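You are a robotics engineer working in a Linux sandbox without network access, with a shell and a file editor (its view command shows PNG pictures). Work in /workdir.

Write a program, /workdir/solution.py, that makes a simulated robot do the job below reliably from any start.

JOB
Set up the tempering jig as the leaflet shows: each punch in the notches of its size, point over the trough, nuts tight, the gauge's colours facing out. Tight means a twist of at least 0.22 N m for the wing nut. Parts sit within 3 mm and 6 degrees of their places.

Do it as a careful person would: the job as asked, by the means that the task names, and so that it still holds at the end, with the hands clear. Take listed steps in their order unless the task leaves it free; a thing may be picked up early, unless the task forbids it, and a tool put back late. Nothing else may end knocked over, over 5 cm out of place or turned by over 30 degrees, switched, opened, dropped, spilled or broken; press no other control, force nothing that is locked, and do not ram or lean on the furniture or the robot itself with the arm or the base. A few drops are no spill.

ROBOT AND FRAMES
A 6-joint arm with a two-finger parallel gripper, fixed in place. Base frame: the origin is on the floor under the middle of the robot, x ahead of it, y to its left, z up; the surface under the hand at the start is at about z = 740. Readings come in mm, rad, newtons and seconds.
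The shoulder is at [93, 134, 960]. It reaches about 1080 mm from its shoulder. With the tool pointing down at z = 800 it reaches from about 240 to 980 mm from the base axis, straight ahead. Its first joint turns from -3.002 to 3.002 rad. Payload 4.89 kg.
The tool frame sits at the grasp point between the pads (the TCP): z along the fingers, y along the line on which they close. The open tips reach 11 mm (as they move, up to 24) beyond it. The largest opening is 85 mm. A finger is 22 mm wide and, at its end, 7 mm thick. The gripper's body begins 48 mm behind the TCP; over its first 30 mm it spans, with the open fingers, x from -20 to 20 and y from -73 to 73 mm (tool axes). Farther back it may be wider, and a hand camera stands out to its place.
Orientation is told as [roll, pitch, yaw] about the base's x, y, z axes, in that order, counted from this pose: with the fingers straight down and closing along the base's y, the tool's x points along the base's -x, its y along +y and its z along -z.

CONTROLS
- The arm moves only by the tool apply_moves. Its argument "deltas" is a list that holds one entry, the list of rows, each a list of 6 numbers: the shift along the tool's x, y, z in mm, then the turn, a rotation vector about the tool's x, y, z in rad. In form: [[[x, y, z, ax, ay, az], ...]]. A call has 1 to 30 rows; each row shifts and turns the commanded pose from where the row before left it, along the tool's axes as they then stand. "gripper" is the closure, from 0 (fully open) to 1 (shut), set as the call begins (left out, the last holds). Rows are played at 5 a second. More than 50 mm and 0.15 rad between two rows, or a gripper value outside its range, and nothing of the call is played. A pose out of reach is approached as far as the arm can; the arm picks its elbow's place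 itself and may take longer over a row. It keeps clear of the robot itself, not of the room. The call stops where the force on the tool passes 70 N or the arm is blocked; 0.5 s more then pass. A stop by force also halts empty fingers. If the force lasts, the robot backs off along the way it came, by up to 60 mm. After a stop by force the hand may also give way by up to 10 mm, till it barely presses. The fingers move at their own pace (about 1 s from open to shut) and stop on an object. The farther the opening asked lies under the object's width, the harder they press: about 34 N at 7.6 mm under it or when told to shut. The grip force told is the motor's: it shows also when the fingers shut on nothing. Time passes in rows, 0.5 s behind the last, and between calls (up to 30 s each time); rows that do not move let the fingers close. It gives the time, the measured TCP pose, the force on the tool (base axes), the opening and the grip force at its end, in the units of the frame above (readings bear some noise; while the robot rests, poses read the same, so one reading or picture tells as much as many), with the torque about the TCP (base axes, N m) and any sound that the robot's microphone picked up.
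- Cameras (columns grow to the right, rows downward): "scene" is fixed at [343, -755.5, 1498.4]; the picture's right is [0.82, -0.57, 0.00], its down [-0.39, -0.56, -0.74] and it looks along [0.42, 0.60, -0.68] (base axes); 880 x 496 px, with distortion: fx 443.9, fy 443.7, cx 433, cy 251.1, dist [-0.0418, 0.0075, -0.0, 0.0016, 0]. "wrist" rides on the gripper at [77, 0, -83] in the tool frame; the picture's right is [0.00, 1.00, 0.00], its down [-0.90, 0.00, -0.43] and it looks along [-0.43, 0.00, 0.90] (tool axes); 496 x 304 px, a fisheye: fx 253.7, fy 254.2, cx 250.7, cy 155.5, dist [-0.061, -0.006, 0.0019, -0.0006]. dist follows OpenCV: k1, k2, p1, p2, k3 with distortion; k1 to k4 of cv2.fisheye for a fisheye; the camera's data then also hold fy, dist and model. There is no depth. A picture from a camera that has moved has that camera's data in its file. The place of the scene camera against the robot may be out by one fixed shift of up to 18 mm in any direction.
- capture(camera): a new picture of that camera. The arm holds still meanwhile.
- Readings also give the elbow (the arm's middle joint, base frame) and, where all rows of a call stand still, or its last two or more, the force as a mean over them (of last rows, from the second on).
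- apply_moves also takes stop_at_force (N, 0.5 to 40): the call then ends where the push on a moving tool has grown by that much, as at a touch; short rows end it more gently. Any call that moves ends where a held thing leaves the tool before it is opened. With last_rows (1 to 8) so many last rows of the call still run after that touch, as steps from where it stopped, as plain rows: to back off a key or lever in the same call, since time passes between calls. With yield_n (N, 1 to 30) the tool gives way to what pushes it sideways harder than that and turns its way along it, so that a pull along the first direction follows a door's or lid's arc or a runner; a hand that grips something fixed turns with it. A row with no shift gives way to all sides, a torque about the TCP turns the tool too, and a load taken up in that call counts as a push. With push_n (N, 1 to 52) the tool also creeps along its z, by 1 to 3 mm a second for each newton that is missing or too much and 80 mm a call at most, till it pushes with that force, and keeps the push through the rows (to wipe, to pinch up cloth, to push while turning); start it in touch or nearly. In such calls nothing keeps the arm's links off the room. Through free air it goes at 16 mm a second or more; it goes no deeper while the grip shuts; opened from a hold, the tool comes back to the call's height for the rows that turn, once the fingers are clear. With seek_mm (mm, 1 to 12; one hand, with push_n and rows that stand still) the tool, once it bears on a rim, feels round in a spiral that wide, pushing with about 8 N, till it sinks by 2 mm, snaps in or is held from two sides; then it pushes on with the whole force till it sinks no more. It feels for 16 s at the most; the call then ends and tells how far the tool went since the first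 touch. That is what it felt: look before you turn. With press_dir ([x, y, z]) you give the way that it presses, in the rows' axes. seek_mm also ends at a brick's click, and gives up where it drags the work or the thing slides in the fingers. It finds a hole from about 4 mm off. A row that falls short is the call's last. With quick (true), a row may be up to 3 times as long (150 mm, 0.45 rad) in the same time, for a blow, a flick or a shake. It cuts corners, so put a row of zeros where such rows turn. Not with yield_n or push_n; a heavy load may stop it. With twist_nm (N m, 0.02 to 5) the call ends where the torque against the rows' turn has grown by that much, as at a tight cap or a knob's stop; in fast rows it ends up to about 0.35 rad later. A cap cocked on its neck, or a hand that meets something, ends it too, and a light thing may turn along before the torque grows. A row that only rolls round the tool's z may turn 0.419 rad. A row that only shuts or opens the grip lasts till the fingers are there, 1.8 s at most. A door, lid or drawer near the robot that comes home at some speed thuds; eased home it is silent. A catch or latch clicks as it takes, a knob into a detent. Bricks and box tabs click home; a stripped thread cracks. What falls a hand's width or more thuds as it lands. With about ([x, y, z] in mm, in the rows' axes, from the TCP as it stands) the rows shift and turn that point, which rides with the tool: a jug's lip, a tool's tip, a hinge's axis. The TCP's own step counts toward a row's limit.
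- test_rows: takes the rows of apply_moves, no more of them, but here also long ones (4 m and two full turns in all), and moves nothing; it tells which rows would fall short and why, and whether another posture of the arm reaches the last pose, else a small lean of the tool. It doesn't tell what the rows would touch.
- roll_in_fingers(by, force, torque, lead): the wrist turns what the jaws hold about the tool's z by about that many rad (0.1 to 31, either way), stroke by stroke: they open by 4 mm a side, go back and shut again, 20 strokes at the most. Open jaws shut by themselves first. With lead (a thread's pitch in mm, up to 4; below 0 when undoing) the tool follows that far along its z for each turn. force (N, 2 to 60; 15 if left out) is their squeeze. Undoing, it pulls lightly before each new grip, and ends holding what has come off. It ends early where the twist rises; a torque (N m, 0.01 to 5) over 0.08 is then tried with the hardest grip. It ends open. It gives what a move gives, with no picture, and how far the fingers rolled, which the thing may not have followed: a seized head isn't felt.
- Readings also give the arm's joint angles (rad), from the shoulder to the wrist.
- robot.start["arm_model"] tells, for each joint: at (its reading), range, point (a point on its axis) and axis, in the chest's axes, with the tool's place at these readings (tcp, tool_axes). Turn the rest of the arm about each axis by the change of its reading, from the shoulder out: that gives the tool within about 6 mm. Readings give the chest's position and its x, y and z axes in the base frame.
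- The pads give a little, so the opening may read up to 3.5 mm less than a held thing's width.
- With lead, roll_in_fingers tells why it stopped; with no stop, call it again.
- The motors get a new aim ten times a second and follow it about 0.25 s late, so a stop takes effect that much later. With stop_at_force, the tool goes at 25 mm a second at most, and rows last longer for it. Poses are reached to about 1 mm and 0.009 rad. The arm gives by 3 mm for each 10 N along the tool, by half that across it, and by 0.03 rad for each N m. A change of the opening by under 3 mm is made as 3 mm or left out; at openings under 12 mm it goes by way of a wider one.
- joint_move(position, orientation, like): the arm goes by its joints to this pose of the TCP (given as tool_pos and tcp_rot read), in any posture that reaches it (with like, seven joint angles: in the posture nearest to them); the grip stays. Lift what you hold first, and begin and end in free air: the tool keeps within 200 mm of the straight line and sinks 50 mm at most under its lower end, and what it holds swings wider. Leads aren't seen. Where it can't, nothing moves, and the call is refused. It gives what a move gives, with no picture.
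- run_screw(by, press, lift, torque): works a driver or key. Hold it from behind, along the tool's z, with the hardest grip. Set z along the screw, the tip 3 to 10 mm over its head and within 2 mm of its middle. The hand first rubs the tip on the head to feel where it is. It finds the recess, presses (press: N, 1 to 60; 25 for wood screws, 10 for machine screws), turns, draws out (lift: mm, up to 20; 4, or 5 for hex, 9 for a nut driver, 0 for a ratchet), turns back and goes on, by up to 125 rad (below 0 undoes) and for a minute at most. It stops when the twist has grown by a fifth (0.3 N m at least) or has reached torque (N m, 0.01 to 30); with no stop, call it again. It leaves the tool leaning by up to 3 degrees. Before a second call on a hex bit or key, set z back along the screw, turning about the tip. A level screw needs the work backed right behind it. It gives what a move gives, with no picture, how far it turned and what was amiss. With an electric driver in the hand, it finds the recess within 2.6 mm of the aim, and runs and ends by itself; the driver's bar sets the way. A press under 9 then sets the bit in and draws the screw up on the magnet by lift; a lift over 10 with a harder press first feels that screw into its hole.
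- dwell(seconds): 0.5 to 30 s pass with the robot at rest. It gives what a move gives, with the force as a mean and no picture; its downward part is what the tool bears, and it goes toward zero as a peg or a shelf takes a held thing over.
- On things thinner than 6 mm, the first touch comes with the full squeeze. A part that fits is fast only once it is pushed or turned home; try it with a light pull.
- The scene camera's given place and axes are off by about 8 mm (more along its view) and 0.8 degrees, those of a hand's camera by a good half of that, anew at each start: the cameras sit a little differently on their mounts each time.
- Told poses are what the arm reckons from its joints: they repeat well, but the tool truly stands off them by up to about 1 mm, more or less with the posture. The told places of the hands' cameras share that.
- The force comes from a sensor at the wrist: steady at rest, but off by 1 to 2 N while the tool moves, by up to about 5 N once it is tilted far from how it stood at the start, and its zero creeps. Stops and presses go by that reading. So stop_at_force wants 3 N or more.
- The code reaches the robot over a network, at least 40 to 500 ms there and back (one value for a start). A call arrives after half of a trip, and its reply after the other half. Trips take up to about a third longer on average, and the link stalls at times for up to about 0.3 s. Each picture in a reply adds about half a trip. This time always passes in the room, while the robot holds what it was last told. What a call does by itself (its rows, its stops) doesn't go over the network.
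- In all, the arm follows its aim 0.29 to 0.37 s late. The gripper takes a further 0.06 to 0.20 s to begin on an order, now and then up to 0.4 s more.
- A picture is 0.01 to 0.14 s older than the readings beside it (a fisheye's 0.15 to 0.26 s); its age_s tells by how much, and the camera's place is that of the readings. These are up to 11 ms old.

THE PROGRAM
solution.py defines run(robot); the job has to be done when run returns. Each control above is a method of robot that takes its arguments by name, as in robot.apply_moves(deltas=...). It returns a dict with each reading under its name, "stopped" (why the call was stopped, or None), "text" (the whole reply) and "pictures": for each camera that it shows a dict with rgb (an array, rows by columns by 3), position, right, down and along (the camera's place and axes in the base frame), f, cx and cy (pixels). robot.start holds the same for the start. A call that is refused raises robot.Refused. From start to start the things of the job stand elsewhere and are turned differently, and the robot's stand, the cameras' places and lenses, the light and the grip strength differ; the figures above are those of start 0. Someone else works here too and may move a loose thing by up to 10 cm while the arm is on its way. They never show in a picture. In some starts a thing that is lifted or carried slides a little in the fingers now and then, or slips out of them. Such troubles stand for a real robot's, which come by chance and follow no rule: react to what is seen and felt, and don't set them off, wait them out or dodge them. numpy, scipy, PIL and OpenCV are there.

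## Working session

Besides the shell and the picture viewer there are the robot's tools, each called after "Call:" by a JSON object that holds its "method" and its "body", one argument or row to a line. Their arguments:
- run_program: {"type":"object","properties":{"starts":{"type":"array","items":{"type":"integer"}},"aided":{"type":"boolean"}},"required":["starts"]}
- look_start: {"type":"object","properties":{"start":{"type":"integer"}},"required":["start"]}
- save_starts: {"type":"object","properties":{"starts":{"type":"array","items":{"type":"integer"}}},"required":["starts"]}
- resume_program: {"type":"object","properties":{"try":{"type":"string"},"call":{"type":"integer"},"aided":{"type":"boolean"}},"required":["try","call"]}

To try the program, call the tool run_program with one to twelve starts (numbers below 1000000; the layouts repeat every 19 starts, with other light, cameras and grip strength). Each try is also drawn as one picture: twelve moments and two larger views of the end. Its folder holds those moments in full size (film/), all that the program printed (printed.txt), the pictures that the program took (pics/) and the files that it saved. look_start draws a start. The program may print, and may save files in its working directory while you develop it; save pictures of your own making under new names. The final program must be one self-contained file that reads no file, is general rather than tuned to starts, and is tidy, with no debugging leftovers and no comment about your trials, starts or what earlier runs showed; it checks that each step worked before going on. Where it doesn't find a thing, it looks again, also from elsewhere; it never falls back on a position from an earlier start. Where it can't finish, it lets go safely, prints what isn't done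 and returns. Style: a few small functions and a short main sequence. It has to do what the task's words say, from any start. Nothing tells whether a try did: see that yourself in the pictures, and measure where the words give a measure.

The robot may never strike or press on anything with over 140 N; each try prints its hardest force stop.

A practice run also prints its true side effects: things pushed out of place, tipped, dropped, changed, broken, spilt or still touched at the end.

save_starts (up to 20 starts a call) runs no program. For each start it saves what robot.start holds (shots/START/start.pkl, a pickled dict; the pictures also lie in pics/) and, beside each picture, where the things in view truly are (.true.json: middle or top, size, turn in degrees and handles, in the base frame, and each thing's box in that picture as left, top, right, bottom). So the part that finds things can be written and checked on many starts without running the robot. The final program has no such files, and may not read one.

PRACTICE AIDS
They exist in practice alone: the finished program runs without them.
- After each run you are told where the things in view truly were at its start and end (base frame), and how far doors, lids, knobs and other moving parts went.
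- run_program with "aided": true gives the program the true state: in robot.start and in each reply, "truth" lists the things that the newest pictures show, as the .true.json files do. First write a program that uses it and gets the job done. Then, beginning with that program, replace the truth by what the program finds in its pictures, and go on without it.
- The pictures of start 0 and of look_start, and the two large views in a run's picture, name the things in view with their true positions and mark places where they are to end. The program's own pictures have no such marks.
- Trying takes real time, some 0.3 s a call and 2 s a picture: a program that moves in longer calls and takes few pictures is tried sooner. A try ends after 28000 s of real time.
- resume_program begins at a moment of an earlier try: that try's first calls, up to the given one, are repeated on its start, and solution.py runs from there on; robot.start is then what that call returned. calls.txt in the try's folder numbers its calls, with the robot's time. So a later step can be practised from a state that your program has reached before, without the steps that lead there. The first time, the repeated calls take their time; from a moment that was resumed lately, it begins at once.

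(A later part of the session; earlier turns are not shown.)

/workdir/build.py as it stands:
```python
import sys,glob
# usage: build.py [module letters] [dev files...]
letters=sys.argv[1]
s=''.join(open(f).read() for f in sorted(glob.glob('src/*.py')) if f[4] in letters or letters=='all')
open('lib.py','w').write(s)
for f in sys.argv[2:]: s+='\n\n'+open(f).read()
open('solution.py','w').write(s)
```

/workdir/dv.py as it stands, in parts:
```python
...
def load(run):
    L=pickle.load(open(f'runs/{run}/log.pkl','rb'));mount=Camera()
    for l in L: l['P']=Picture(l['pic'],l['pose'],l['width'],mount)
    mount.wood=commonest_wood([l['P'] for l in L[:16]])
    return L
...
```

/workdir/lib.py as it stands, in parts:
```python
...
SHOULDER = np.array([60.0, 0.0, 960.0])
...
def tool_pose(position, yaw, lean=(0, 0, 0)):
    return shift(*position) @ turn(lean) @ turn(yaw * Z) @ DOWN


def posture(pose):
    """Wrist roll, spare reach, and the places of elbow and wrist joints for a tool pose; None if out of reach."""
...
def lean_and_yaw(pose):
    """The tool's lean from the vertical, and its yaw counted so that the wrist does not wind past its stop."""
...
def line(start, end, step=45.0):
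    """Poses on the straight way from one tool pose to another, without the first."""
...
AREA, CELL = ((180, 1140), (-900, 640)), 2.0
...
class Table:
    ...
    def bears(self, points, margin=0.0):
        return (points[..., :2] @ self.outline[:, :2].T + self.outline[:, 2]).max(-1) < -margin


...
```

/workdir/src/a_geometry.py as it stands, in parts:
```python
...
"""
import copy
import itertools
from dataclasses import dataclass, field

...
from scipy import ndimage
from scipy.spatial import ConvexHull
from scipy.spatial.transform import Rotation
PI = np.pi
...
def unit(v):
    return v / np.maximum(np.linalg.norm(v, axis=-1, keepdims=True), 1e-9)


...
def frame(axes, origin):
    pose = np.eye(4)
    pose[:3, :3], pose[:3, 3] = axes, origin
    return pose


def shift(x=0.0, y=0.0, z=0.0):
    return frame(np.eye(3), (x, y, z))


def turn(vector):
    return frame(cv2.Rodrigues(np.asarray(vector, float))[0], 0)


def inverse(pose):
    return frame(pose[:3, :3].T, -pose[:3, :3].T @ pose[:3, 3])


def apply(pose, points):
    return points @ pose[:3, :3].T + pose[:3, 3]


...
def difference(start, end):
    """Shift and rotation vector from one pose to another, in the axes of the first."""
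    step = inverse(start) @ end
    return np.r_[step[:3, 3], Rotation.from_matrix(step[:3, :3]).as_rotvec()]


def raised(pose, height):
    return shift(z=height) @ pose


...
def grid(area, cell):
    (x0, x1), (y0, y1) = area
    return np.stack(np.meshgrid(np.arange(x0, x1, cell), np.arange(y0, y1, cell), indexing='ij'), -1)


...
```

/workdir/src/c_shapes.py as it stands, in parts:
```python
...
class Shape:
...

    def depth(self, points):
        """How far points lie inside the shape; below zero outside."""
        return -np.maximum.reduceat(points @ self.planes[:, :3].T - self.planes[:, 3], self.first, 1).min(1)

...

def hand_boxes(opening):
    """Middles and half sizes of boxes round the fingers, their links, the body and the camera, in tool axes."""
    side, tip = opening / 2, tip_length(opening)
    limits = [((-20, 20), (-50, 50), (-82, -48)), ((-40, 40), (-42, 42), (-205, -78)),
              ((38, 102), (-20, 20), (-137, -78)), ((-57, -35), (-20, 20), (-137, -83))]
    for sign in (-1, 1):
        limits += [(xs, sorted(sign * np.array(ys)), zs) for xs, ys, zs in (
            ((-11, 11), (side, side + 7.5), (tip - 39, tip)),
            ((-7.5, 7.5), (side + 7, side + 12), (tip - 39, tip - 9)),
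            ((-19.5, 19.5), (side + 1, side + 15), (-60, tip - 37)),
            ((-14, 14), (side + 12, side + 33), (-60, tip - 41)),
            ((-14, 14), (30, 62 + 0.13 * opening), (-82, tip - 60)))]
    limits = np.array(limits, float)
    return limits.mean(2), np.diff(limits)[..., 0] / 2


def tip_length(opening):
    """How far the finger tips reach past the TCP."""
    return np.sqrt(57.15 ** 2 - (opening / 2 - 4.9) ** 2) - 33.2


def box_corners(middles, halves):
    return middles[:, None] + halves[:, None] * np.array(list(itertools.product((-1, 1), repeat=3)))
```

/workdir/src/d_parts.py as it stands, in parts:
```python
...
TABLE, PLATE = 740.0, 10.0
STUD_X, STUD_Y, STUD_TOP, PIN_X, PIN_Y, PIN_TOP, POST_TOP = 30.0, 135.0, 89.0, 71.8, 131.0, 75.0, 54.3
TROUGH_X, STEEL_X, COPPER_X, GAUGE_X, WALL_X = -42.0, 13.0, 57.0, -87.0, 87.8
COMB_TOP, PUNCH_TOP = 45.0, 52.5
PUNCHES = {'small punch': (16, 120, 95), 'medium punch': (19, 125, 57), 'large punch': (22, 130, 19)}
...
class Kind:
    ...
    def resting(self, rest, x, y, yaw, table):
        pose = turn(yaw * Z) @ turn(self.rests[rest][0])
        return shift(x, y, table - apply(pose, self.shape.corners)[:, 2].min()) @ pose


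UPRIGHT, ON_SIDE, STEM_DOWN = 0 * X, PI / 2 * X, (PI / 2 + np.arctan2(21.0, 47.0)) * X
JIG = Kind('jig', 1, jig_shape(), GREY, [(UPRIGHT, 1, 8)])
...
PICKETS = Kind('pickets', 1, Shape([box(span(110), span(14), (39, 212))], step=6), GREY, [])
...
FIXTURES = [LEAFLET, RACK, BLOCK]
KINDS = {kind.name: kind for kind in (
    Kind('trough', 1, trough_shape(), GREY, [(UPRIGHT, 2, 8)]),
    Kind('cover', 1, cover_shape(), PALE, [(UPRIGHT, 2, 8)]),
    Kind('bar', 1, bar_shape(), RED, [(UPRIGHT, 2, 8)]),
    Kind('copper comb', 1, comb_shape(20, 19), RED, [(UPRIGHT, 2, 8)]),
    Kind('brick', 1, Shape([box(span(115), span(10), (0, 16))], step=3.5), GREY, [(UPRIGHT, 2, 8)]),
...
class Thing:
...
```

View /workdir/tmp/a.png

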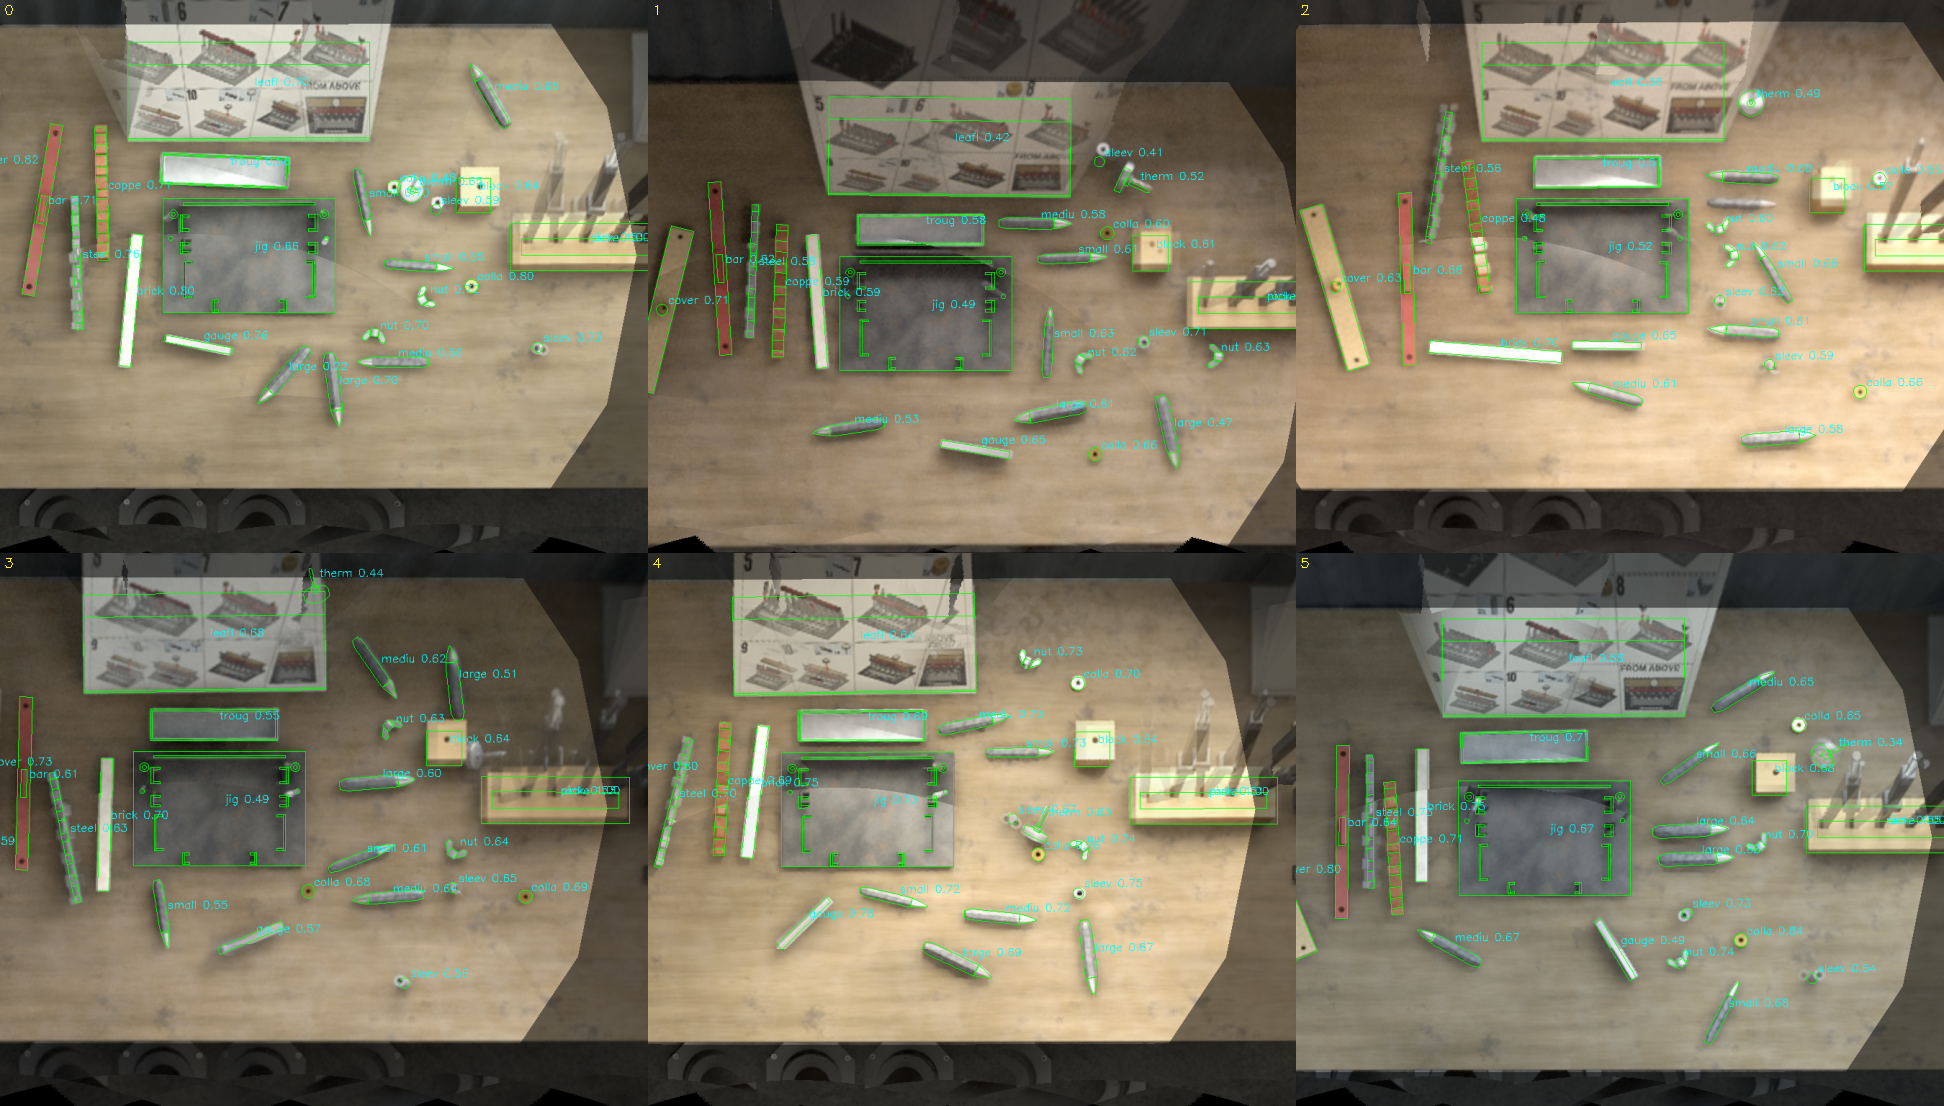

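```bash
cd /workdir; export OMP_NUM_THREADS=1 OPENBLAS_NUM_THREADS=1; python - <<'EOF'
s=open('src/c_shapes.py').read()
s=s.replace('''    def depth(self''','''    @functools.cached_property
    def cloud(self):
        """Points on the edges and throughout the body."""
        lattice = np.mgrid[tuple(slice(low + 1, high, max(7, self.radius / 22))
                                 for low, high in zip(self.corners.min(0), self.corners.max(0)))].reshape(3, -1).T
        return np.r_[self.points, self.corners, lattice[self.depth(lattice) > (-4 if self.radius > 200 else 0)]]

    def depth(self''')
s=s.replace('''def hand_boxes(opening):
    """Middles and half sizes of boxes round the fingers, their links, the body and the camera, in tool axes."""''','''@functools.lru_cache(None)
def hand_boxes(opening):
    """Middles and half sizes of boxes in tool axes: four round the body and camera, then five round each finger."""''')
open('src/c_shapes.py','w').write(s)
s=open('src/a_geometry.py').read()
s=s.replace("import copy\n","import copy\nimport functools\n")
open('src/a_geometry.py','w').write(s)
EOF
cat > src/g_planning.py <<'EOF'


# ---------------------------------------------------------------- planning

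def box_gaps(points, middles, halves):
    """The distance from each box to the nearest point."""
    return np.linalg.norm(np.maximum(abs(points[:, None] - middles) - halves, 0), axis=2).min(0, initial=99)


def segment_gap(points, start, end):
    share = np.clip((points - start) @ (end - start) / np.sum((end - start) ** 2), 0, 1)
    return np.linalg.norm(points - start - share[:, None] * (end - start), axis=1).min(initial=999)


class Obstacles:
    """The table and some things on it, as points."""

    def __init__(self, things, table):
        self.floor = table.height
        self.points = np.concatenate([apply(thing.pose, thing.kind.shape.cloud) for thing in things])
        self.tall = self.points[self.points[:, 2] > self.floor + 35][::3]
        self.tree = cKDTree(self.points)

    def hand_room(self, pose, opening, run_up=0.0):
        """Clearance of the hand at a pose and over a straight run up to it; the body is given more than the fingers."""
        middles, halves = hand_boxes(round(opening))
        middles, halves = middles - run_up / 2 * Z, halves + run_up / 2 * Z
        local = apply(inverse(pose), self.points[self.tree.query_ball_point(apply(pose, -60 * Z), 180)])
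        local = local[(abs(local - (22, 0, -120)) < (100, 95, 165)).all(1)]
        lowest = apply(pose, box_corners(middles, halves))[..., 2].min(1)
        return (np.minimum(box_gaps(local, middles, halves), lowest - self.floor + 1) - 4 * (np.arange(14) < 4)).min()

    def arm_room(self, pose):
        """Clearance of the forearm and wrist; below zero where the pose is out of reach."""
        arm = posture(pose)
        if arm is None:
            return -1.0
        wrist, hand, side, link = arm['wrist'], arm['hand'], arm['side'], arm['link']
        links = ((arm['elbow'], wrist - 127 * side), (wrist - 147 * side, wrist),
                 (wrist - 20 * link, hand + 10 * link), (hand - 20 * pose[:3, 2], hand + 100 * pose[:3, 2]))
        return min(min(segment_gap(self.tall, a, b), a[2] - self.floor, b[2] - self.floor) for a, b in links) - 54

    def load_room(self, shape, pose):
        points = apply(pose, shape.cloud[::3])
        return min(self.tree.query(points, distance_upper_bound=30)[0].min(), points[:, 2].min() - self.floor)


def route(start, end, opening, obstacles, load=None):
    """The lowest free way between two tool poses: up, across and down. A load is a shape and its pose in the tool."""
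    def free(poses, margin):
        return all(obstacles.arm_room(pose) > 0 and (margin is None or obstacles.hand_room(pose, opening) > margin and (
            load is None or obstacles.load_room(load[0], pose @ load[1]) > margin))
            for a, b in zip(poses, poses[1:]) for pose in [a] + line(a, b, 20))

    for margin, pull in itertools.product((14, 5), (0, 70, 150)):
        for height in np.arange(max(start[2, 3], end[2, 3]), 1130, 20):
            tops = [shift(*(pull * unit((SHOULDER - pose[:3, 3]) * (1, 1, 0)))[:2], height - pose[2, 3]) @ pose
                    for pose in (start, end)]
            lows = [raised(pose, min(height - pose[2, 3], 70 if pull else 999)) for pose in (start, end)]
            way = [lows[0], *tops, lows[1]]
            if free(way, margin) and free([start, lows[0]], None) and free([lows[1], end], None):
                return [b for a, b in zip([start] + way, way + [end]) if not np.allclose(a, b, atol=1e-3)]
    return None


def grips(kind):
    """Where a kind can be held: the middle of the grip, the closing direction, the width, how far past the middle the
    tips may go, and a cost."""
    round_about = [np.array([np.cos(angle), np.sin(angle), 0]) for angle in np.arange(12) * PI / 12]
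    along = ((0, 0), (-28, 1), (28, 1), (-60, 6), (60, 6))
    if kind.name in PUNCHES:
        size, length, _ = PUNCHES[kind.name]
        return [((54 - length / 2 + x, 0, 0), turn(roll * X)[:3, 1], size, (6, 3), 0.1 * abs(x) + 8 * abs(roll))
                for x in (0, -4, 4, -16, 16, -32, 32) for roll in (0, -0.2, 0.2)]
    return {
        'trough': [((x, 0, 12), Y, 54, (8, 5, 2), cost) for x, cost in along]
        + [((x, y, 12), Y, 3, (7,), cost + 2) for x, cost in along for y in (-25.5, 25.5)],
        'brick': [((x, 0, 10), Y, 20, (5, 2), cost) for x, cost in along],
        'steel comb': [((x, 0, 22), Y, 11, (12, 6), 2 * cost) for x, cost in along],
        'copper comb': [((1.36 * x, 0, 11), Y, 20, (8, 4), 2 * cost) for x, cost in along],
        'gauge': [((x / 2, 0, 22), Y, 12, (7, 3), cost) for x, cost in along],
        'bar': [((0, 0, 15), Y, 10.6, (6, 3), 0)] + [((x, 0, 4), Y, 22, (2,), 8) for x in (-45, 45)],
        'cover': [((0, 0, 24), across, 19.4, (9, 5), abs(across[0])) for across in round_about]
        + [((x, 0, 7), Y, 40, (4,), 5) for x in (-30, 30)],
        'sleeve': [((0, 0, 34), across, 18, (9, 4), 0) for across in round_about],
        'collar': [((0, 0, 6), across, 23, (4, 2), 0) for across in round_about],
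        'nut': [((0, 0, 18), X, 39, (8, 5, 2), 0), ((0, 0, 8), Y, 15.6, (4,), 3)],
        'thermometer': [((0, 0, 5), across, 44.2, (9, 5, 2), 0) for across in round_about]
        + [((0, 0, 30), across, 5.5, (5, 2), 3) for across in round_about]
        + [(sign * 15 * across + 5 * Z, Z, 10, (3,), 3) for across in round_about for sign in (-1, 1)],
    }[kind.name]


@dataclass(eq=False)
class Grasp:
    """The tool's pose in the thing's axes, and the turn by which the closing fingers first square the thing."""
    tool: np.ndarray
    width: float
    cost: float
    squaring: np.ndarray
    opening: float = 0.0

    def on(self, pose):
        return pose @ self.squaring @ self.tool


def grasps(thing, floor, skews=(0,)):
    """All grasps on a thing as it lies that the arm can reach, whatever stands round it."""
    for (middle, across, width, depths, cost), skew in itertools.product(grips(thing.kind), skews):
        centre = apply(thing.pose, np.array(middle, float))
        pose = shift(*centre) @ turn(skew * Z) @ shift(*-centre) @ thing.pose
        closing = pose[:3, :3] @ across
        if abs(closing[2]) > 0.45:
            continue
        down = unit(closing[2] * closing - Z)
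        for sign, pitch in itertools.product((-1, 1), np.radians((0, -10, 10, -20, 20, -30, 30, -38, 38, -45, 45, -52, 52, -60, 60))):
            axes = frame(np.c_[np.cross(sign * closing, down), sign * closing, down], 0) @ turn(pitch * Y)
            tip = np.array([np.clip(-20 * np.sin(pitch), -7, 7), 0, tip_length(width)])
            level = shift(*centre) @ axes @ shift(*-tip)
            spare = apply(level, box_corners(*hand_boxes(round(width + 4)))[[4, 9]])[..., 2].min() - floor - 2
            for depth in sorted({min(depth, spare) for depth in depths}):
                tool = shift(*depth * down) @ level
                if depth > min(depths) - 2 and posture(tool):
                    extra = 5 * pitch ** 2 + 0.4 * (depths[0] - depth) + 6 * abs(skew) + 20 * closing[2] ** 2
                    yield Grasp(inverse(pose) @ tool, width, cost + extra, inverse(thing.pose) @ pose)


def strain(pose, room):
    """The cost of a tool pose for lack of room, reach and wrist roll."""
    arm = posture(pose)
    return 12 / (room + 0.5) + 0.1 * max(0, 30 - arm['spare']) + 5 * max(0, abs(arm['roll']) - 2.2)


def pick_cost(thing, grasp, obstacles):
    """The cost of taking a thing by a grasp, None if that is blocked. Sets the grasp's opening."""
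    pose, skew = grasp.on(thing.pose), np.linalg.norm(difference(np.eye(4), grasp.squaring)[3:])
    if min(obstacles.arm_room(pose @ shift(z=-back)) for back in (0, 60)) < 0 or obstacles.arm_room(raised(pose, 50)) < 0:
        return None
    own, choices = apply(inverse(pose) @ thing.pose, thing.kind.shape.cloud), []
    shut = min(obstacles.hand_room(raised(pose, lift), grasp.width) for lift in (0, 20, 45))
    for gap in (14, 8) if shut > 0.3 else ():
        opening = min(85, grasp.width / np.cos(skew) + 22 * np.tan(skew) + gap)
        middles, halves = hand_boxes(round(opening))
        if box_gaps(own, middles - 30 * Z, halves + 30 * Z).min() > 1.2:
            choices.append((min(obstacles.hand_room(pose, opening, 60), shut, gap / 2 - 1), opening))
    room, grasp.opening = max(choices, default=(0, 0))
    return grasp.cost + strain(pose, room) if room > 0.3 else None


def place_cost(grasp, goal, entry, obstacles):
    """The cost of setting a held thing down at a goal from straight above, None if that is blocked."""
    pose = goal @ grasp.tool
    if min(obstacles.arm_room(other) for other in (pose, raised(pose, entry + 30), pose @ shift(z=-50))) < 0:
        return None
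    room = obstacles.hand_room(pose, grasp.width + RELEASE, 50)
    if room > 0.8:
        room = min(room, *(obstacles.hand_room(raised(pose, lift), grasp.width) for lift in np.linspace(0, entry, 4)))
    return strain(pose, min(room, 6)) + 5 * np.arccos(np.clip(-pose[2, 2], -1, 1)) ** 2 if room > 0.8 else None


RELEASE = 5.0


@dataclass(eq=False)
class Seat:
    """Where a kind belongs in the jig: the poses that will do, and how far above them it is clear of the jig."""
    kind: Kind
    poses: list
    entry: float


def best_transfer(thing, goals, entry, obstacles, skews=(0,), lean=1.1, limit=np.inf):
    """The cheapest (cost, grasp, goal) that takes a thing to one of the goals; None if there is none."""
    pairs = [(grasp.cost + 5 * np.arccos(np.clip(-(goal @ grasp.tool)[2, 2], -1, 1)) ** 2, grasp, goal)
             for grasp in grasps(thing, obstacles.floor, skews) for goal in goals
             if -goal[2, :3] @ grasp.tool[:3, 2] > np.cos(lean)]
    best, picks = None, {}
    for least, grasp, goal in sorted(pairs, key=lambda pair: pair[0]):
        if least + 3.5 > (best[0] if best else limit):
            break
        if grasp not in picks:
            picks[grasp] = pick_cost(thing, grasp, obstacles)
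        cost = picks[grasp] is not None and place_cost(grasp, goal, entry, obstacles)
        if cost and cost + picks[grasp] < (best[0] if best else limit):
            best = cost + picks[grasp], grasp, goal
    return best


def direct_transfer(thing, seat, obstacles):
    lean = 0.02 if thing.kind.name == 'nut' else 0.8
    return best_transfer(thing, seat.poses, seat.entry, obstacles, lean=lean, limit=20)


def open_spots(thing, obstacles, table):
    """Places on the table with free room round them, within easy reach and near the thing."""
    spots = grid(AREA, 20.0).reshape(-1, 2)
    spots = spots[table.bears(spots, thing.kind.shape.radius + 25)
                  & (abs(np.linalg.norm(spots - SHOULDER[:2], axis=1) - 570) < 200)]
    room = cKDTree(obstacles.points[::3, :2]).query(spots)[0] - thing.kind.shape.radius
    worth, chosen = np.minimum(room, 90) - 0.04 * np.linalg.norm(spots - thing.middle[:2], axis=1), []
    for spot in spots[room > 8][np.argsort(-worth[room > 8])]:
        if len(chosen) < 3 and all(np.linalg.norm(spot - other) > 100 for other in chosen):
            chosen.append(spot)
    return chosen


def plan_transfer(thing, seat, obstacles, table):
    """A grasp and a goal for a thing: its seat, or else a place on the table from which the seat is easier to reach.
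    Also tells whether the goal is the seat."""
    plan = direct_transfer(thing, seat, obstacles)
    if plan:
        return plan[1], plan[2], True
    kind, up = thing.kind, seat.poses[0][2, :3]
    skews = (0, -0.4, 0.4, -0.8, 0.8) if kind.name in PUNCHES else (0,)
    rests = sorted(range(len(kind.rests)), key=lambda rest: -kind.resting(rest, 0, 0, 0, 0)[2, :3] @ up)
    for rest, spot in itertools.product(rests, open_spots(thing, obstacles, table)):
        goals = [kind.resting(rest, *spot, yaw, table.height) for yaw in np.arange(12) * PI / 6]
        handy = [goal for goal in goals if kind.name != 'thermometer' or direct_transfer(Thing(kind, goal), seat, obstacles)]
        plan = best_transfer(thing, handy or goals, 20, obstacles, skews)
        if plan:
            return plan[1], plan[2], False
    return None


def seats(jig):
    """The seats in the leaflet's order."""
    def seat(name, x, y, z, entry, yaws=(PI / 2, -PI / 2), tips=(UPRIGHT,)):
        return Seat(KINDS[name], [jig @ shift(x, y, z) @ turn(yaw * Z) @ turn(tip) for yaw in yaws for tip in tips], entry)

    any_way, rolls = np.arange(24) * PI / 12, [roll * X for roll in (0, -0.2, 0.2)]
    punches = [seat(name, WALL_X - 1.2 - length / 2, side * place, PUNCH_TOP - size / 2, size - 2, (PI,), rolls)
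               for name, (size, length, place) in PUNCHES.items() for side in (-1, 1)]
    return [seat('trough', TROUGH_X, 0, PLATE, 5.3), seat('brick', COPPER_X, 0, PLATE, 24.1),
            seat('steel comb', STEEL_X, 0, PLATE, 16), seat('copper comb', COPPER_X, 0, PLATE + 16, 8.1), *punches,
            *(seat('sleeve', STUD_X, side * STUD_Y, PLATE, STUD_TOP - PLATE, any_way) for side in (-1, 1)),
            seat('bar', STUD_X, 0, BAR_LEVEL, STUD_TOP - BAR_LEVEL),
            *(seat('collar', STUD_X, side * STUD_Y, BAR_LEVEL + 7, STUD_TOP - BAR_LEVEL - 7, any_way) for side in (-1, 1)),
            *(seat('nut', STUD_X, side * STUD_Y, BAR_LEVEL + 16, STUD_TOP - BAR_LEVEL - 16, any_way) for side in (-1, 1)),
            seat('cover', PIN_X, 0, POST_TOP, PIN_TOP - POST_TOP), seat('gauge', GAUGE_X, 0, PLATE, 9.4),
            seat('thermometer', PIN_X, 0, POST_TOP + 50, 39, any_way, (PI * X,))]
EOF
sed -i 's/COMB_TOP, PUNCH_TOP = 45.0, 52.5/COMB_TOP, PUNCH_TOP, BAR_LEVEL = 45.0, 52.5, 53.0/' src/d_parts.py; sed -i 's/import ConvexHull/import ConvexHull, cKDTree/' src/a_geometry.py; python build.py all
cat > t9.py <<'EOF'
from dv import *
import sys
def desc(T):
    l,y=lean_and_yaw(T);return f'{np.degrees(np.linalg.norm(l)):.0f}'
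def work(s):
    cv2.setNumThreads(1)
    d=pickle.load(open(f'tmp/found{s}.pkl','rb'));K={k.name:k for k in [JIG,PICKETS,*FIXTURES,*KINDS.values()]}
    F=[Thing(K[n],p,m) for n,p,m in d['things']];T=d['outline'];out=[];t0=time.time();here=tool_pose((600,0,1000),0)
    for seat in seats(F[0].pose):
        c=[f for f in F if f.kind is seat.kind and not f.placed]
        if not c: out.append(seat.kind.name+':MISSING');continue
        th=min(c,key=lambda f:np.linalg.norm(f.middle-SHOULDER));O=Obstacles([f for f in F if f is not th],T);txt=seat.kind.name[:4]+':'
        for k in range(4):
            t=time.time();p=plan_transfer(th,seat,O,T)
            if p is None: txt+=f'NOPLAN{th.middle[:2].round()}';break
            g,goal,fin=p;a=g.on(th.pose);b=goal@g.tool
            r1=route(here,a@shift(z=-60),g.opening,Obstacles(F,T));r2=route(a,raised(b,seat.entry+15 if fin else 20),g.width,O,(th.kind.shape,inverse(g.tool)))
            here=b@shift(z=-50)
            txt+=f"{desc(a)}/{desc(b)}"+('' if r1 else '!R1')+('' if r2 else '!R2')+(f'w{g.width:.0f}' if th.kind.name in('trough','thermometer','nut') else '')+('s' if not np.allclose(g.squaring,np.eye(4)) else '')+(f'({time.time()-t:.0f}s)' if time.time()-t>8 else '')+('' if fin else '>');th.pose=goal
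            if fin:break
        th.pose=th.pose if p and fin else seat.poses[0];th.placed=True
        if not txt.endswith(':0/0'): out.append(txt)
    print(s,round(time.time()-t0),' '.join(out),flush=True)
if __name__=='__main__':
    from multiprocessing import Pool
    Pool(2).map(work,list(eval(sys.argv[1])),1)
EOF
timeout 570 python t9.py "range(4)"
```

```text
1 136 trou:10/10w54 smal:0/11 smal:0/12 medi:10/10 medi:11/0 larg:0/11 slee:20/20(17s) slee:20/20(17s) coll:0/0(39s) coll:0/0(31s) nut:45/45w39>0/0w39 nut:NOPLAN[ 817. -619.] ther:24/23w44(10s)>30/36w44
0 160 trou:0/0w3 smal:0/11 smal:0/12 medi:10/10 slee:20/20(16s) slee:30/30 coll:0/0(39s) coll:0/0(39s) nut:30/60w39>0/0w39 nut:20/20w39>0/0w39>0/0w39>0/0w39> ther:45/45w6(42s)>45/45w44
3 107 trou:10/10w3 smal:0/11 smal:0/12 medi:38/38s>0/0 slee:20/20(16s) slee:20/20(13s) coll:0/0(36s) coll:NOPLAN[ 814. -357.] nut:45/45w39>0/0w39 nut:0/0w39>45/45w39>0/0w39 ther:45/58w44(12s)>30/36w44
2 140 trou:0/0w54 smal:0/11 smal:0/12 medi:0/0>0/0 larg:20/20 slee:20/20(16s) slee:20/20(16s) coll:0/0(36s) coll:0/0(37s) nut:45/45!R1!R2w39>0/0w39 nut:45/45w39>0/0w39 ther:2/0w44(11s)>30/36w44
```

```bash
cd /workdir; export OMP_NUM_THREADS=1 OPENBLAS_NUM_THREADS=1; python - <<'EOF'
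s=open('src/g_planning.py').read()
a=s.index("def grasps(");b=s.index("def strain(")
s=s[:a]+'''PITCHES = np.radians((0, -10, 10, -20, 20, -30, 30, -38, 38, -45, 45, -52, 52, -60, 60))
SQUARE, ASKEW = [(0, 0)], list(itertools.product((0, -0.4, 0.4, -0.8, 0.8), (0, -0.25, 0.25)))


def grasps(thing, floor, slants):
    """All grasps on a thing as it lies. A slant is a yaw and a roll that the closing fingers give the thing."""
    for (middle, across, width, depths, cost), (yaw, roll) in itertools.product(grips(thing.kind), slants):
        centre, closing = apply(thing.pose, np.array(middle, float)), thing.pose[:3, :3] @ across
        slant = turn(yaw * Z) @ turn(roll * unit(np.cross(closing, Z)))
        pose, closing = shift(*centre) @ slant @ shift(*-centre) @ thing.pose, slant[:3, :3] @ closing
        if abs(closing[2]) > 0.45:
            continue
        down, squaring = unit(closing[2] * closing - Z), inverse(thing.pose) @ pose
        opening = width / np.cos(yaw) + 22 * np.tan(abs(yaw)) + 10 * abs(roll)
        fingers = box_corners(*hand_boxes(round(width + 4)))[[4, 9]].reshape(-1, 3)
        for sign in (-1, 1):
            axes = frame(np.c_[np.cross(sign * closing, down), sign * closing, down], centre)
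            for pitch in PITCHES:
                level = axes @ turn(pitch * Y) @ shift(min(7, max(-7, 20 * np.sin(pitch))), 0, -tip_length(width))
                spare = (fingers @ level[2, :3]).min() + level[2, 3] - floor - 2
                for depth in {min(depth, spare) for depth in depths if spare > min(depths) - 2}:
                    extra = 5 * pitch ** 2 + 0.4 * (depths[0] - depth) + 6 * abs(yaw) + 20 * closing[2] ** 2
                    yield Grasp(inverse(pose) @ shift(*depth * down) @ level, width, opening, cost + extra, squaring)


'''+s[b:]
s=s.replace('''    width: float
    cost: float
    squaring: np.ndarray
    opening: float = 0.0
''','''    width: float
    opening: float
    cost: float
    squaring: np.ndarray
''')
a=s.index("def pick_cost(");b=s.index("def place_cost(")
s=s[:a]+'''def picking(thing, grasp, obstacles):
    """The grasp with its opening and cost for the room round the thing; None if it is blocked."""
    pose = grasp.on(thing.pose)
    if any(obstacles.arm_room(other) < 0 for other in (pose, pose @ shift(z=-40), raised(pose, 40))):
        return None
    shut = obstacles.hand_room(pose, grasp.width)
    if shut < 0.3:
        return None
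    own, choices = apply(inverse(pose) @ thing.pose, thing.kind.shape.cloud), []
    for gap in (14, 8):
        opening = min(85, grasp.opening + gap)
        middles, halves = hand_boxes(round(opening))
        if box_gaps(own, middles - 30 * Z, halves + 30 * Z).min() > 1.2:
            choices.append((min(obstacles.hand_room(pose, opening, 60), shut, gap / 2 - 1), opening))
    room, opening = max(choices, default=(0, 0))
    if room < 0.3 or min(obstacles.hand_room(raised(pose, lift), grasp.width) for lift in (20, 45)) < 0.3:
        return None
    return replace(grasp, opening=opening, cost=grasp.cost + strain(pose, room))


'''+s[b:]
s=s.replace('''def place_cost(grasp, goal, entry, obstacles):
    """The cost of setting a held thing down at a goal from straight above, None if that is blocked."""
    pose = goal @ grasp.tool
    if min(obstacles.arm_room(other) for other in (pose, raised(pose, entry + 30), pose @ shift(z=-50))) < 0:
        return None
    room = obstacles.hand_room(pose, grasp.width + RELEASE, 50)
    if room > 0.8:
        room = min(room, *(obstacles.hand_room(raised(pose, lift), grasp.width) for lift in np.linspace(0, entry, 4)))
    return strain(pose, min(room, 6)) + 5 * np.arccos(np.clip(-pose[2, 2], -1, 1)) ** 2 if room > 0.8 else None
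''','''def placing(pose, width, entry, obstacles):
    """The cost of coming straight down to a tool pose and letting go there; infinite if that is blocked."""
    if any(obstacles.arm_room(other) < 0 for other in (pose, raised(pose, entry + 30), pose @ shift(z=-50))):
        return np.inf
    room = obstacles.hand_room(pose, width + RELEASE, 50)
    if room > 0.8:
        room = min(room, *(obstacles.hand_room(raised(pose, lift), width) for lift in np.linspace(0, entry, 4)))
    return strain(pose, min(room, 6)) if room > 0.8 else np.inf
''')
a=s.index("def best_transfer(");b=s.index("def open_spots(")
s=s[:a]+'''def transfers(thing, goals, entry, obstacles, slants=SQUARE, lean=1.1):
    """Pairs of a grasp and a goal that take a thing from where it lies to one of the goals, roughly the best first."""
    options = list(grasps(thing, obstacles.floor, slants))
    downward = -np.reshape([grasp.tool[:3, 2] for grasp in options], (-1, 3)) @ np.array(goals)[:, 2, :3].T
    leans = np.arccos(np.clip(downward, -1, 1))
    least = np.where(leans < lean, 5 * leans ** 2 + np.reshape([grasp.cost for grasp in options], (-1, 1)), np.inf)
    picks, places, ready = {}, {}, []
    for index in np.argsort(least, None)[:np.isfinite(least).sum()]:
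        i, j = np.unravel_index(index, least.shape)
        while ready and min(ready)[0] < least[i, j] + 8:
            _, k, m = ready.pop(ready.index(min(ready)))
            yield picks[k], goals[m]
        if i not in picks:
            picks[i] = picking(thing, options[i], obstacles)
        if picks[i]:
            pose = goals[j] @ picks[i].tool
            key = tuple(np.round(pose[:3] * (20, 20, 20, 1)).ravel())
            if key not in places:
                places[key] = placing(pose, picks[i].width, entry, obstacles)
            if np.isfinite(places[key]):
                ready.append((picks[i].cost + places[key] + 5 * leans[i, j] ** 2, i, j))
    yield from ((picks[k], goals[m]) for _, k, m in sorted(ready))


'''+s[b:]
a=s.index("def plan_transfer(");b=s.index("def seats(")
s=s[:a]+'''def plan_steps(thing, seat, obstacles, table, stops):
    """A grasp and goal from which the seat is reached with that many stops on the table; None if there is none."""
    kind = thing.kind
    if stops == 0:
        lean = 0.02 if kind.name == 'nut' else 0.8
        return next((pair for pair in transfers(thing, seat.poses, seat.entry, obstacles, lean=lean)), None)
    rests = sorted(range(len(kind.rests)), key=lambda rest: -kind.resting(rest, 0, 0, 0, 0)[2, :3] @ seat.poses[0][2, :3])
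    slanting = [SQUARE, ASKEW] if kind.name in PUNCHES or kind.name == 'nut' else [SQUARE]
    for slants, rest, spot in itertools.product(slanting, rests, open_spots(thing, obstacles, table)):
        goals, tried = [kind.resting(rest, *spot, yaw, table.height) for yaw in np.arange(12) * PI / 6], set()
        for grasp, goal in itertools.islice(transfers(thing, goals, 20, obstacles, slants), 12):
            if id(goal) not in tried and plan_steps(Thing(kind, goal), seat, obstacles, table, stops - 1):
                return grasp, goal
            tried.add(id(goal))
    return None


def plan_transfer(thing, seat, obstacles, table):
    """A grasp and a goal for a thing, and whether that goal is the seat rather than a stop on the table."""
    for stops in range(3):
        plan = plan_steps(thing, seat, obstacles, table, stops)
        if plan:
            return *plan, stops == 0
    return None


'''+s[b:]
s=s.replace("((0, 0, 8), Y, 15.6, (4,), 3)]","((0, 0, 8), Y, 15.6, (4,), 3), ((0, 0, 9.5), Z, 19, (5, 2), 6)]")
open('src/g_planning.py','w').write(s)
s=open('src/a_geometry.py').read()
s=s.replace("import dataclass, field","import dataclass, field, replace")
open('src/a_geometry.py','w').write(s)
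EOF
python build.py all;timeout 570 python t9.py "range(8)"
```

```text
1 10 trou:10/10w54 smal:0/11 smal:0/12 medi:10/10 medi:11/0 larg:0/11 nut:45/45w39>0/0w39 nut:20/17w19>38/52w39s>0/0w39 ther:24/23w44>30/36w44
0 10 trou:0/0w3 smal:0/11 smal:0/12 medi:10/10 slee:30/30 nut:30/60w39>0/0w39 nut:20/20w39>30/60w39s>0/0w39 ther:45/45w6>45/45w44
2 8 trou:0/0w54 smal:0/11 smal:0/12 medi:0/0>0/0 larg:20/20 nut:38/52w39>0/0w39 nut:38/52w39>0/0w39 ther:2/0w44>30/36w44
3 15 trou:0/0w3 smal:0/11 smal:0/12 medi:38/38s>0/0 coll:NOPLAN[ 814. -357.] nut:38/52w39>0/0w39 nut:30/60w39s>0/0w39 ther:45/58w44>30/36w44
4 13 trou:0/0w3 smal:0/11 smal:NOPLAN[ 965. -509.] nut:38/52w39>0/0w39 nut:38/52w39>0/0w39 ther:47/46!R1w44
5 6 trou:0/0w54 smal:0/11 smal:0/12 nut:38/52w39>0/0w39 nut:45/46w39>0/0w39 ther:45/47w6>45/45w44
6 6 trou:0/0w54 smal:0/11 smal:0/12 slee:10/10 nut:45/45w39>0/0w39 nut:38/52w39>0/0w39 ther:2/16w44
7 12 trou:0/0w3 smal:0/11 smal:23/23!R2>0/12 nut:1/0w39>38/52w39>0/0w39 nut:30/30w39>38/52w39s>0/0w39 ther:25/44w44
```

```bash
cd /workdir; export OMP_NUM_THREADS=1 OPENBLAS_NUM_THREADS=1; python - <<'EOF'
s=open('src/g_planning.py').read()
a=s.index("def plan_steps(");b=s.index("def seats(")
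s=s[:a]+'''def stopovers(thing, obstacles, table, rests, slants):
    """Pairs of a grasp and a free place on the table, for each of the rests in turn."""
    for rest, spot in itertools.product(rests, open_spots(thing, obstacles, table)):
        goals, tried = [thing.kind.resting(rest, *spot, yaw, table.height) for yaw in np.arange(12) * PI / 6], set()
        for grasp, goal in itertools.islice(transfers(thing, goals, 20, obstacles, slants), 12):
            if id(goal) not in tried:
                tried.add(id(goal))
                yield grasp, goal


def rests_like(kind, pose):
    """The kind's rests, those nearest to the pose first."""
    return sorted(range(len(kind.rests)), key=lambda rest: -kind.resting(rest, 0, 0, 0, 0)[2, :3] @ pose[2, :3])


def first_step(thing, seat, obstacles, table, stops):
    """A grasp and goal from which the seat is reached with that many stops on the table; None if there is none."""
    if stops == 0:
        return next(transfers(thing, seat.poses, seat.entry, obstacles, lean=0.02 if thing.kind is NUT else 0.8), None)
    for grasp, goal in stopovers(thing, obstacles, table, rests_like(thing.kind, seat.poses[0]), SQUARE):
        if first_step(Thing(thing.kind, goal), seat, obstacles, table, stops - 1):
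            return grasp, goal
    return None


def step_aside(thing, obstacles, table):
    """Any grasp and goal that bring a thing into the open as it lies."""
    rests = rests_like(thing.kind, thing.pose)[:1]
    return next(itertools.chain(*(stopovers(thing, obstacles, table, rests, slants) for slants in (SQUARE, ASKEW))), None)


def plan_transfer(thing, seat, obstacles, table):
    """A grasp and a goal for a thing, and whether that goal is the seat rather than a stop on the table."""
    for stops in range(2):
        plan = first_step(thing, seat, obstacles, table, stops)
        if plan:
            return *plan, stops == 0
    plan = step_aside(thing, obstacles, table)
    return plan and (*plan, False)


'''+s[b:]
s=s.replace("(0, -0.4, 0.4, -0.8, 0.8), (0, -0.25, 0.25)","(0, -0.35, 0.35, -0.7, 0.7, -1, 1), (0, -0.25, 0.25)")
s=s.replace("        if abs(closing[2]) > 0.45:\n","        if abs(closing[2]) > 0.45 or (yaw and thing.kind.shape.radius > 70):\n")
open('src/g_planning.py','w').write(s)
s=open('src/d_parts.py').read()
s=s.replace("\n\n@dataclass(eq=False)\nclass Thing","NUT, GAUGE, THERMOMETER = KINDS['nut'], KINDS['gauge'], KINDS['thermometer']\n\n\n@dataclass(eq=False)\nclass Thing")
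open('src/d_parts.py','w').write(s)
EOF
python build.py all;timeout 570 python t9.py "range(19)" | sed 's/smal:0\/1[12] //g; s/nut:[34][0-9]\/[456][0-9]w39>0\/0w39/N/g'
```

```text
0 9 trou:0/0w3 medi:10/10 slee:30/30 N nut:20/20w39>0/0w39>0/0w39>0/0w39> ther:45/45w6>45/45w44
1 9 trou:10/10w54 medi:10/10 medi:11/0 larg:0/11 N nut:20/17w19>0/0w39>0/0w39>0/0w39> ther:24/23w44>30/36w44
2 8 trou:0/0w54 medi:0/0>0/0 larg:20/20 N N ther:2/0w44>30/36w44
3 18 trou:0/0w3 medi:38/38s>0/0 coll:20/20s(11s)>0/0 N nut:0/0w39>45/45w39>0/0w39 ther:45/58w44>30/36w44
4 12 trou:0/0w3 smal:45/45!R2s>0/12 N N ther:47/46!R1w44
5 5 trou:0/0w54 N N ther:45/47w6>45/45w44
6 5 trou:0/0w54 slee:10/10 N N ther:2/16w44
8 7 trou:0/0w3 slee:10/10 N nut:0/0w39>0/0w39>0/0w39>0/0w39> ther:10/16w44>30/36w44
7 9 trou:0/0w3 smal:23/23!R2>0/12 nut:1/0w39>38/52w39>0/0w39 nut:30/30w39>0/0w39>0/0w39>0/0w39> ther:25/44w44
9 5 trou:0/0w3 larg:15/10 slee:10/10 N N ther:24/43w44
11 5 trou:0/0w3 slee:10/10 N N ther:30/37w44
10 11 trou:0/0w3 large punch:MISSING coll:30/30 nut:1/0w39>30/60w39>0/0w39 nut:0/3w19>38/52w39>0/0w39 ther:38/41w6>30/61!R1w6>45/45w44
13 6 trou:0/0w54 slee:30/30 N nut:20/19w19>45/45w39>0/0w39 ther:30/37w44
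14 6 trou:0/0w3 medi:23/20 slee:30/30 nut:2/0w39>45/45w39>0/0w39 N ther:33/34w44
12 15 trou:0/0w3 medi:20/20 larg:30/30 nut:1/0w39>45/45w39>0/0w39 N ther:NOPLAN[1088. -218.]
16 5 trou:0/0w3 coll:10/10 N nut:20/19w39>38/52w39>0/0w39 ther:54/43w44
15 6 trou:0/0w3 medi:24/20s>0/0 coll:10/10 N N ther:30/35w44
17 6 trou:0/0w54 medi:10/10 coll:20/20 N N ther:30/32w44
18 9 trou:0/0w3 coll:20/20 N nut:0/3!R1w19>38/52w39>0/0w39 ther:34/37w44>30/36w44
```

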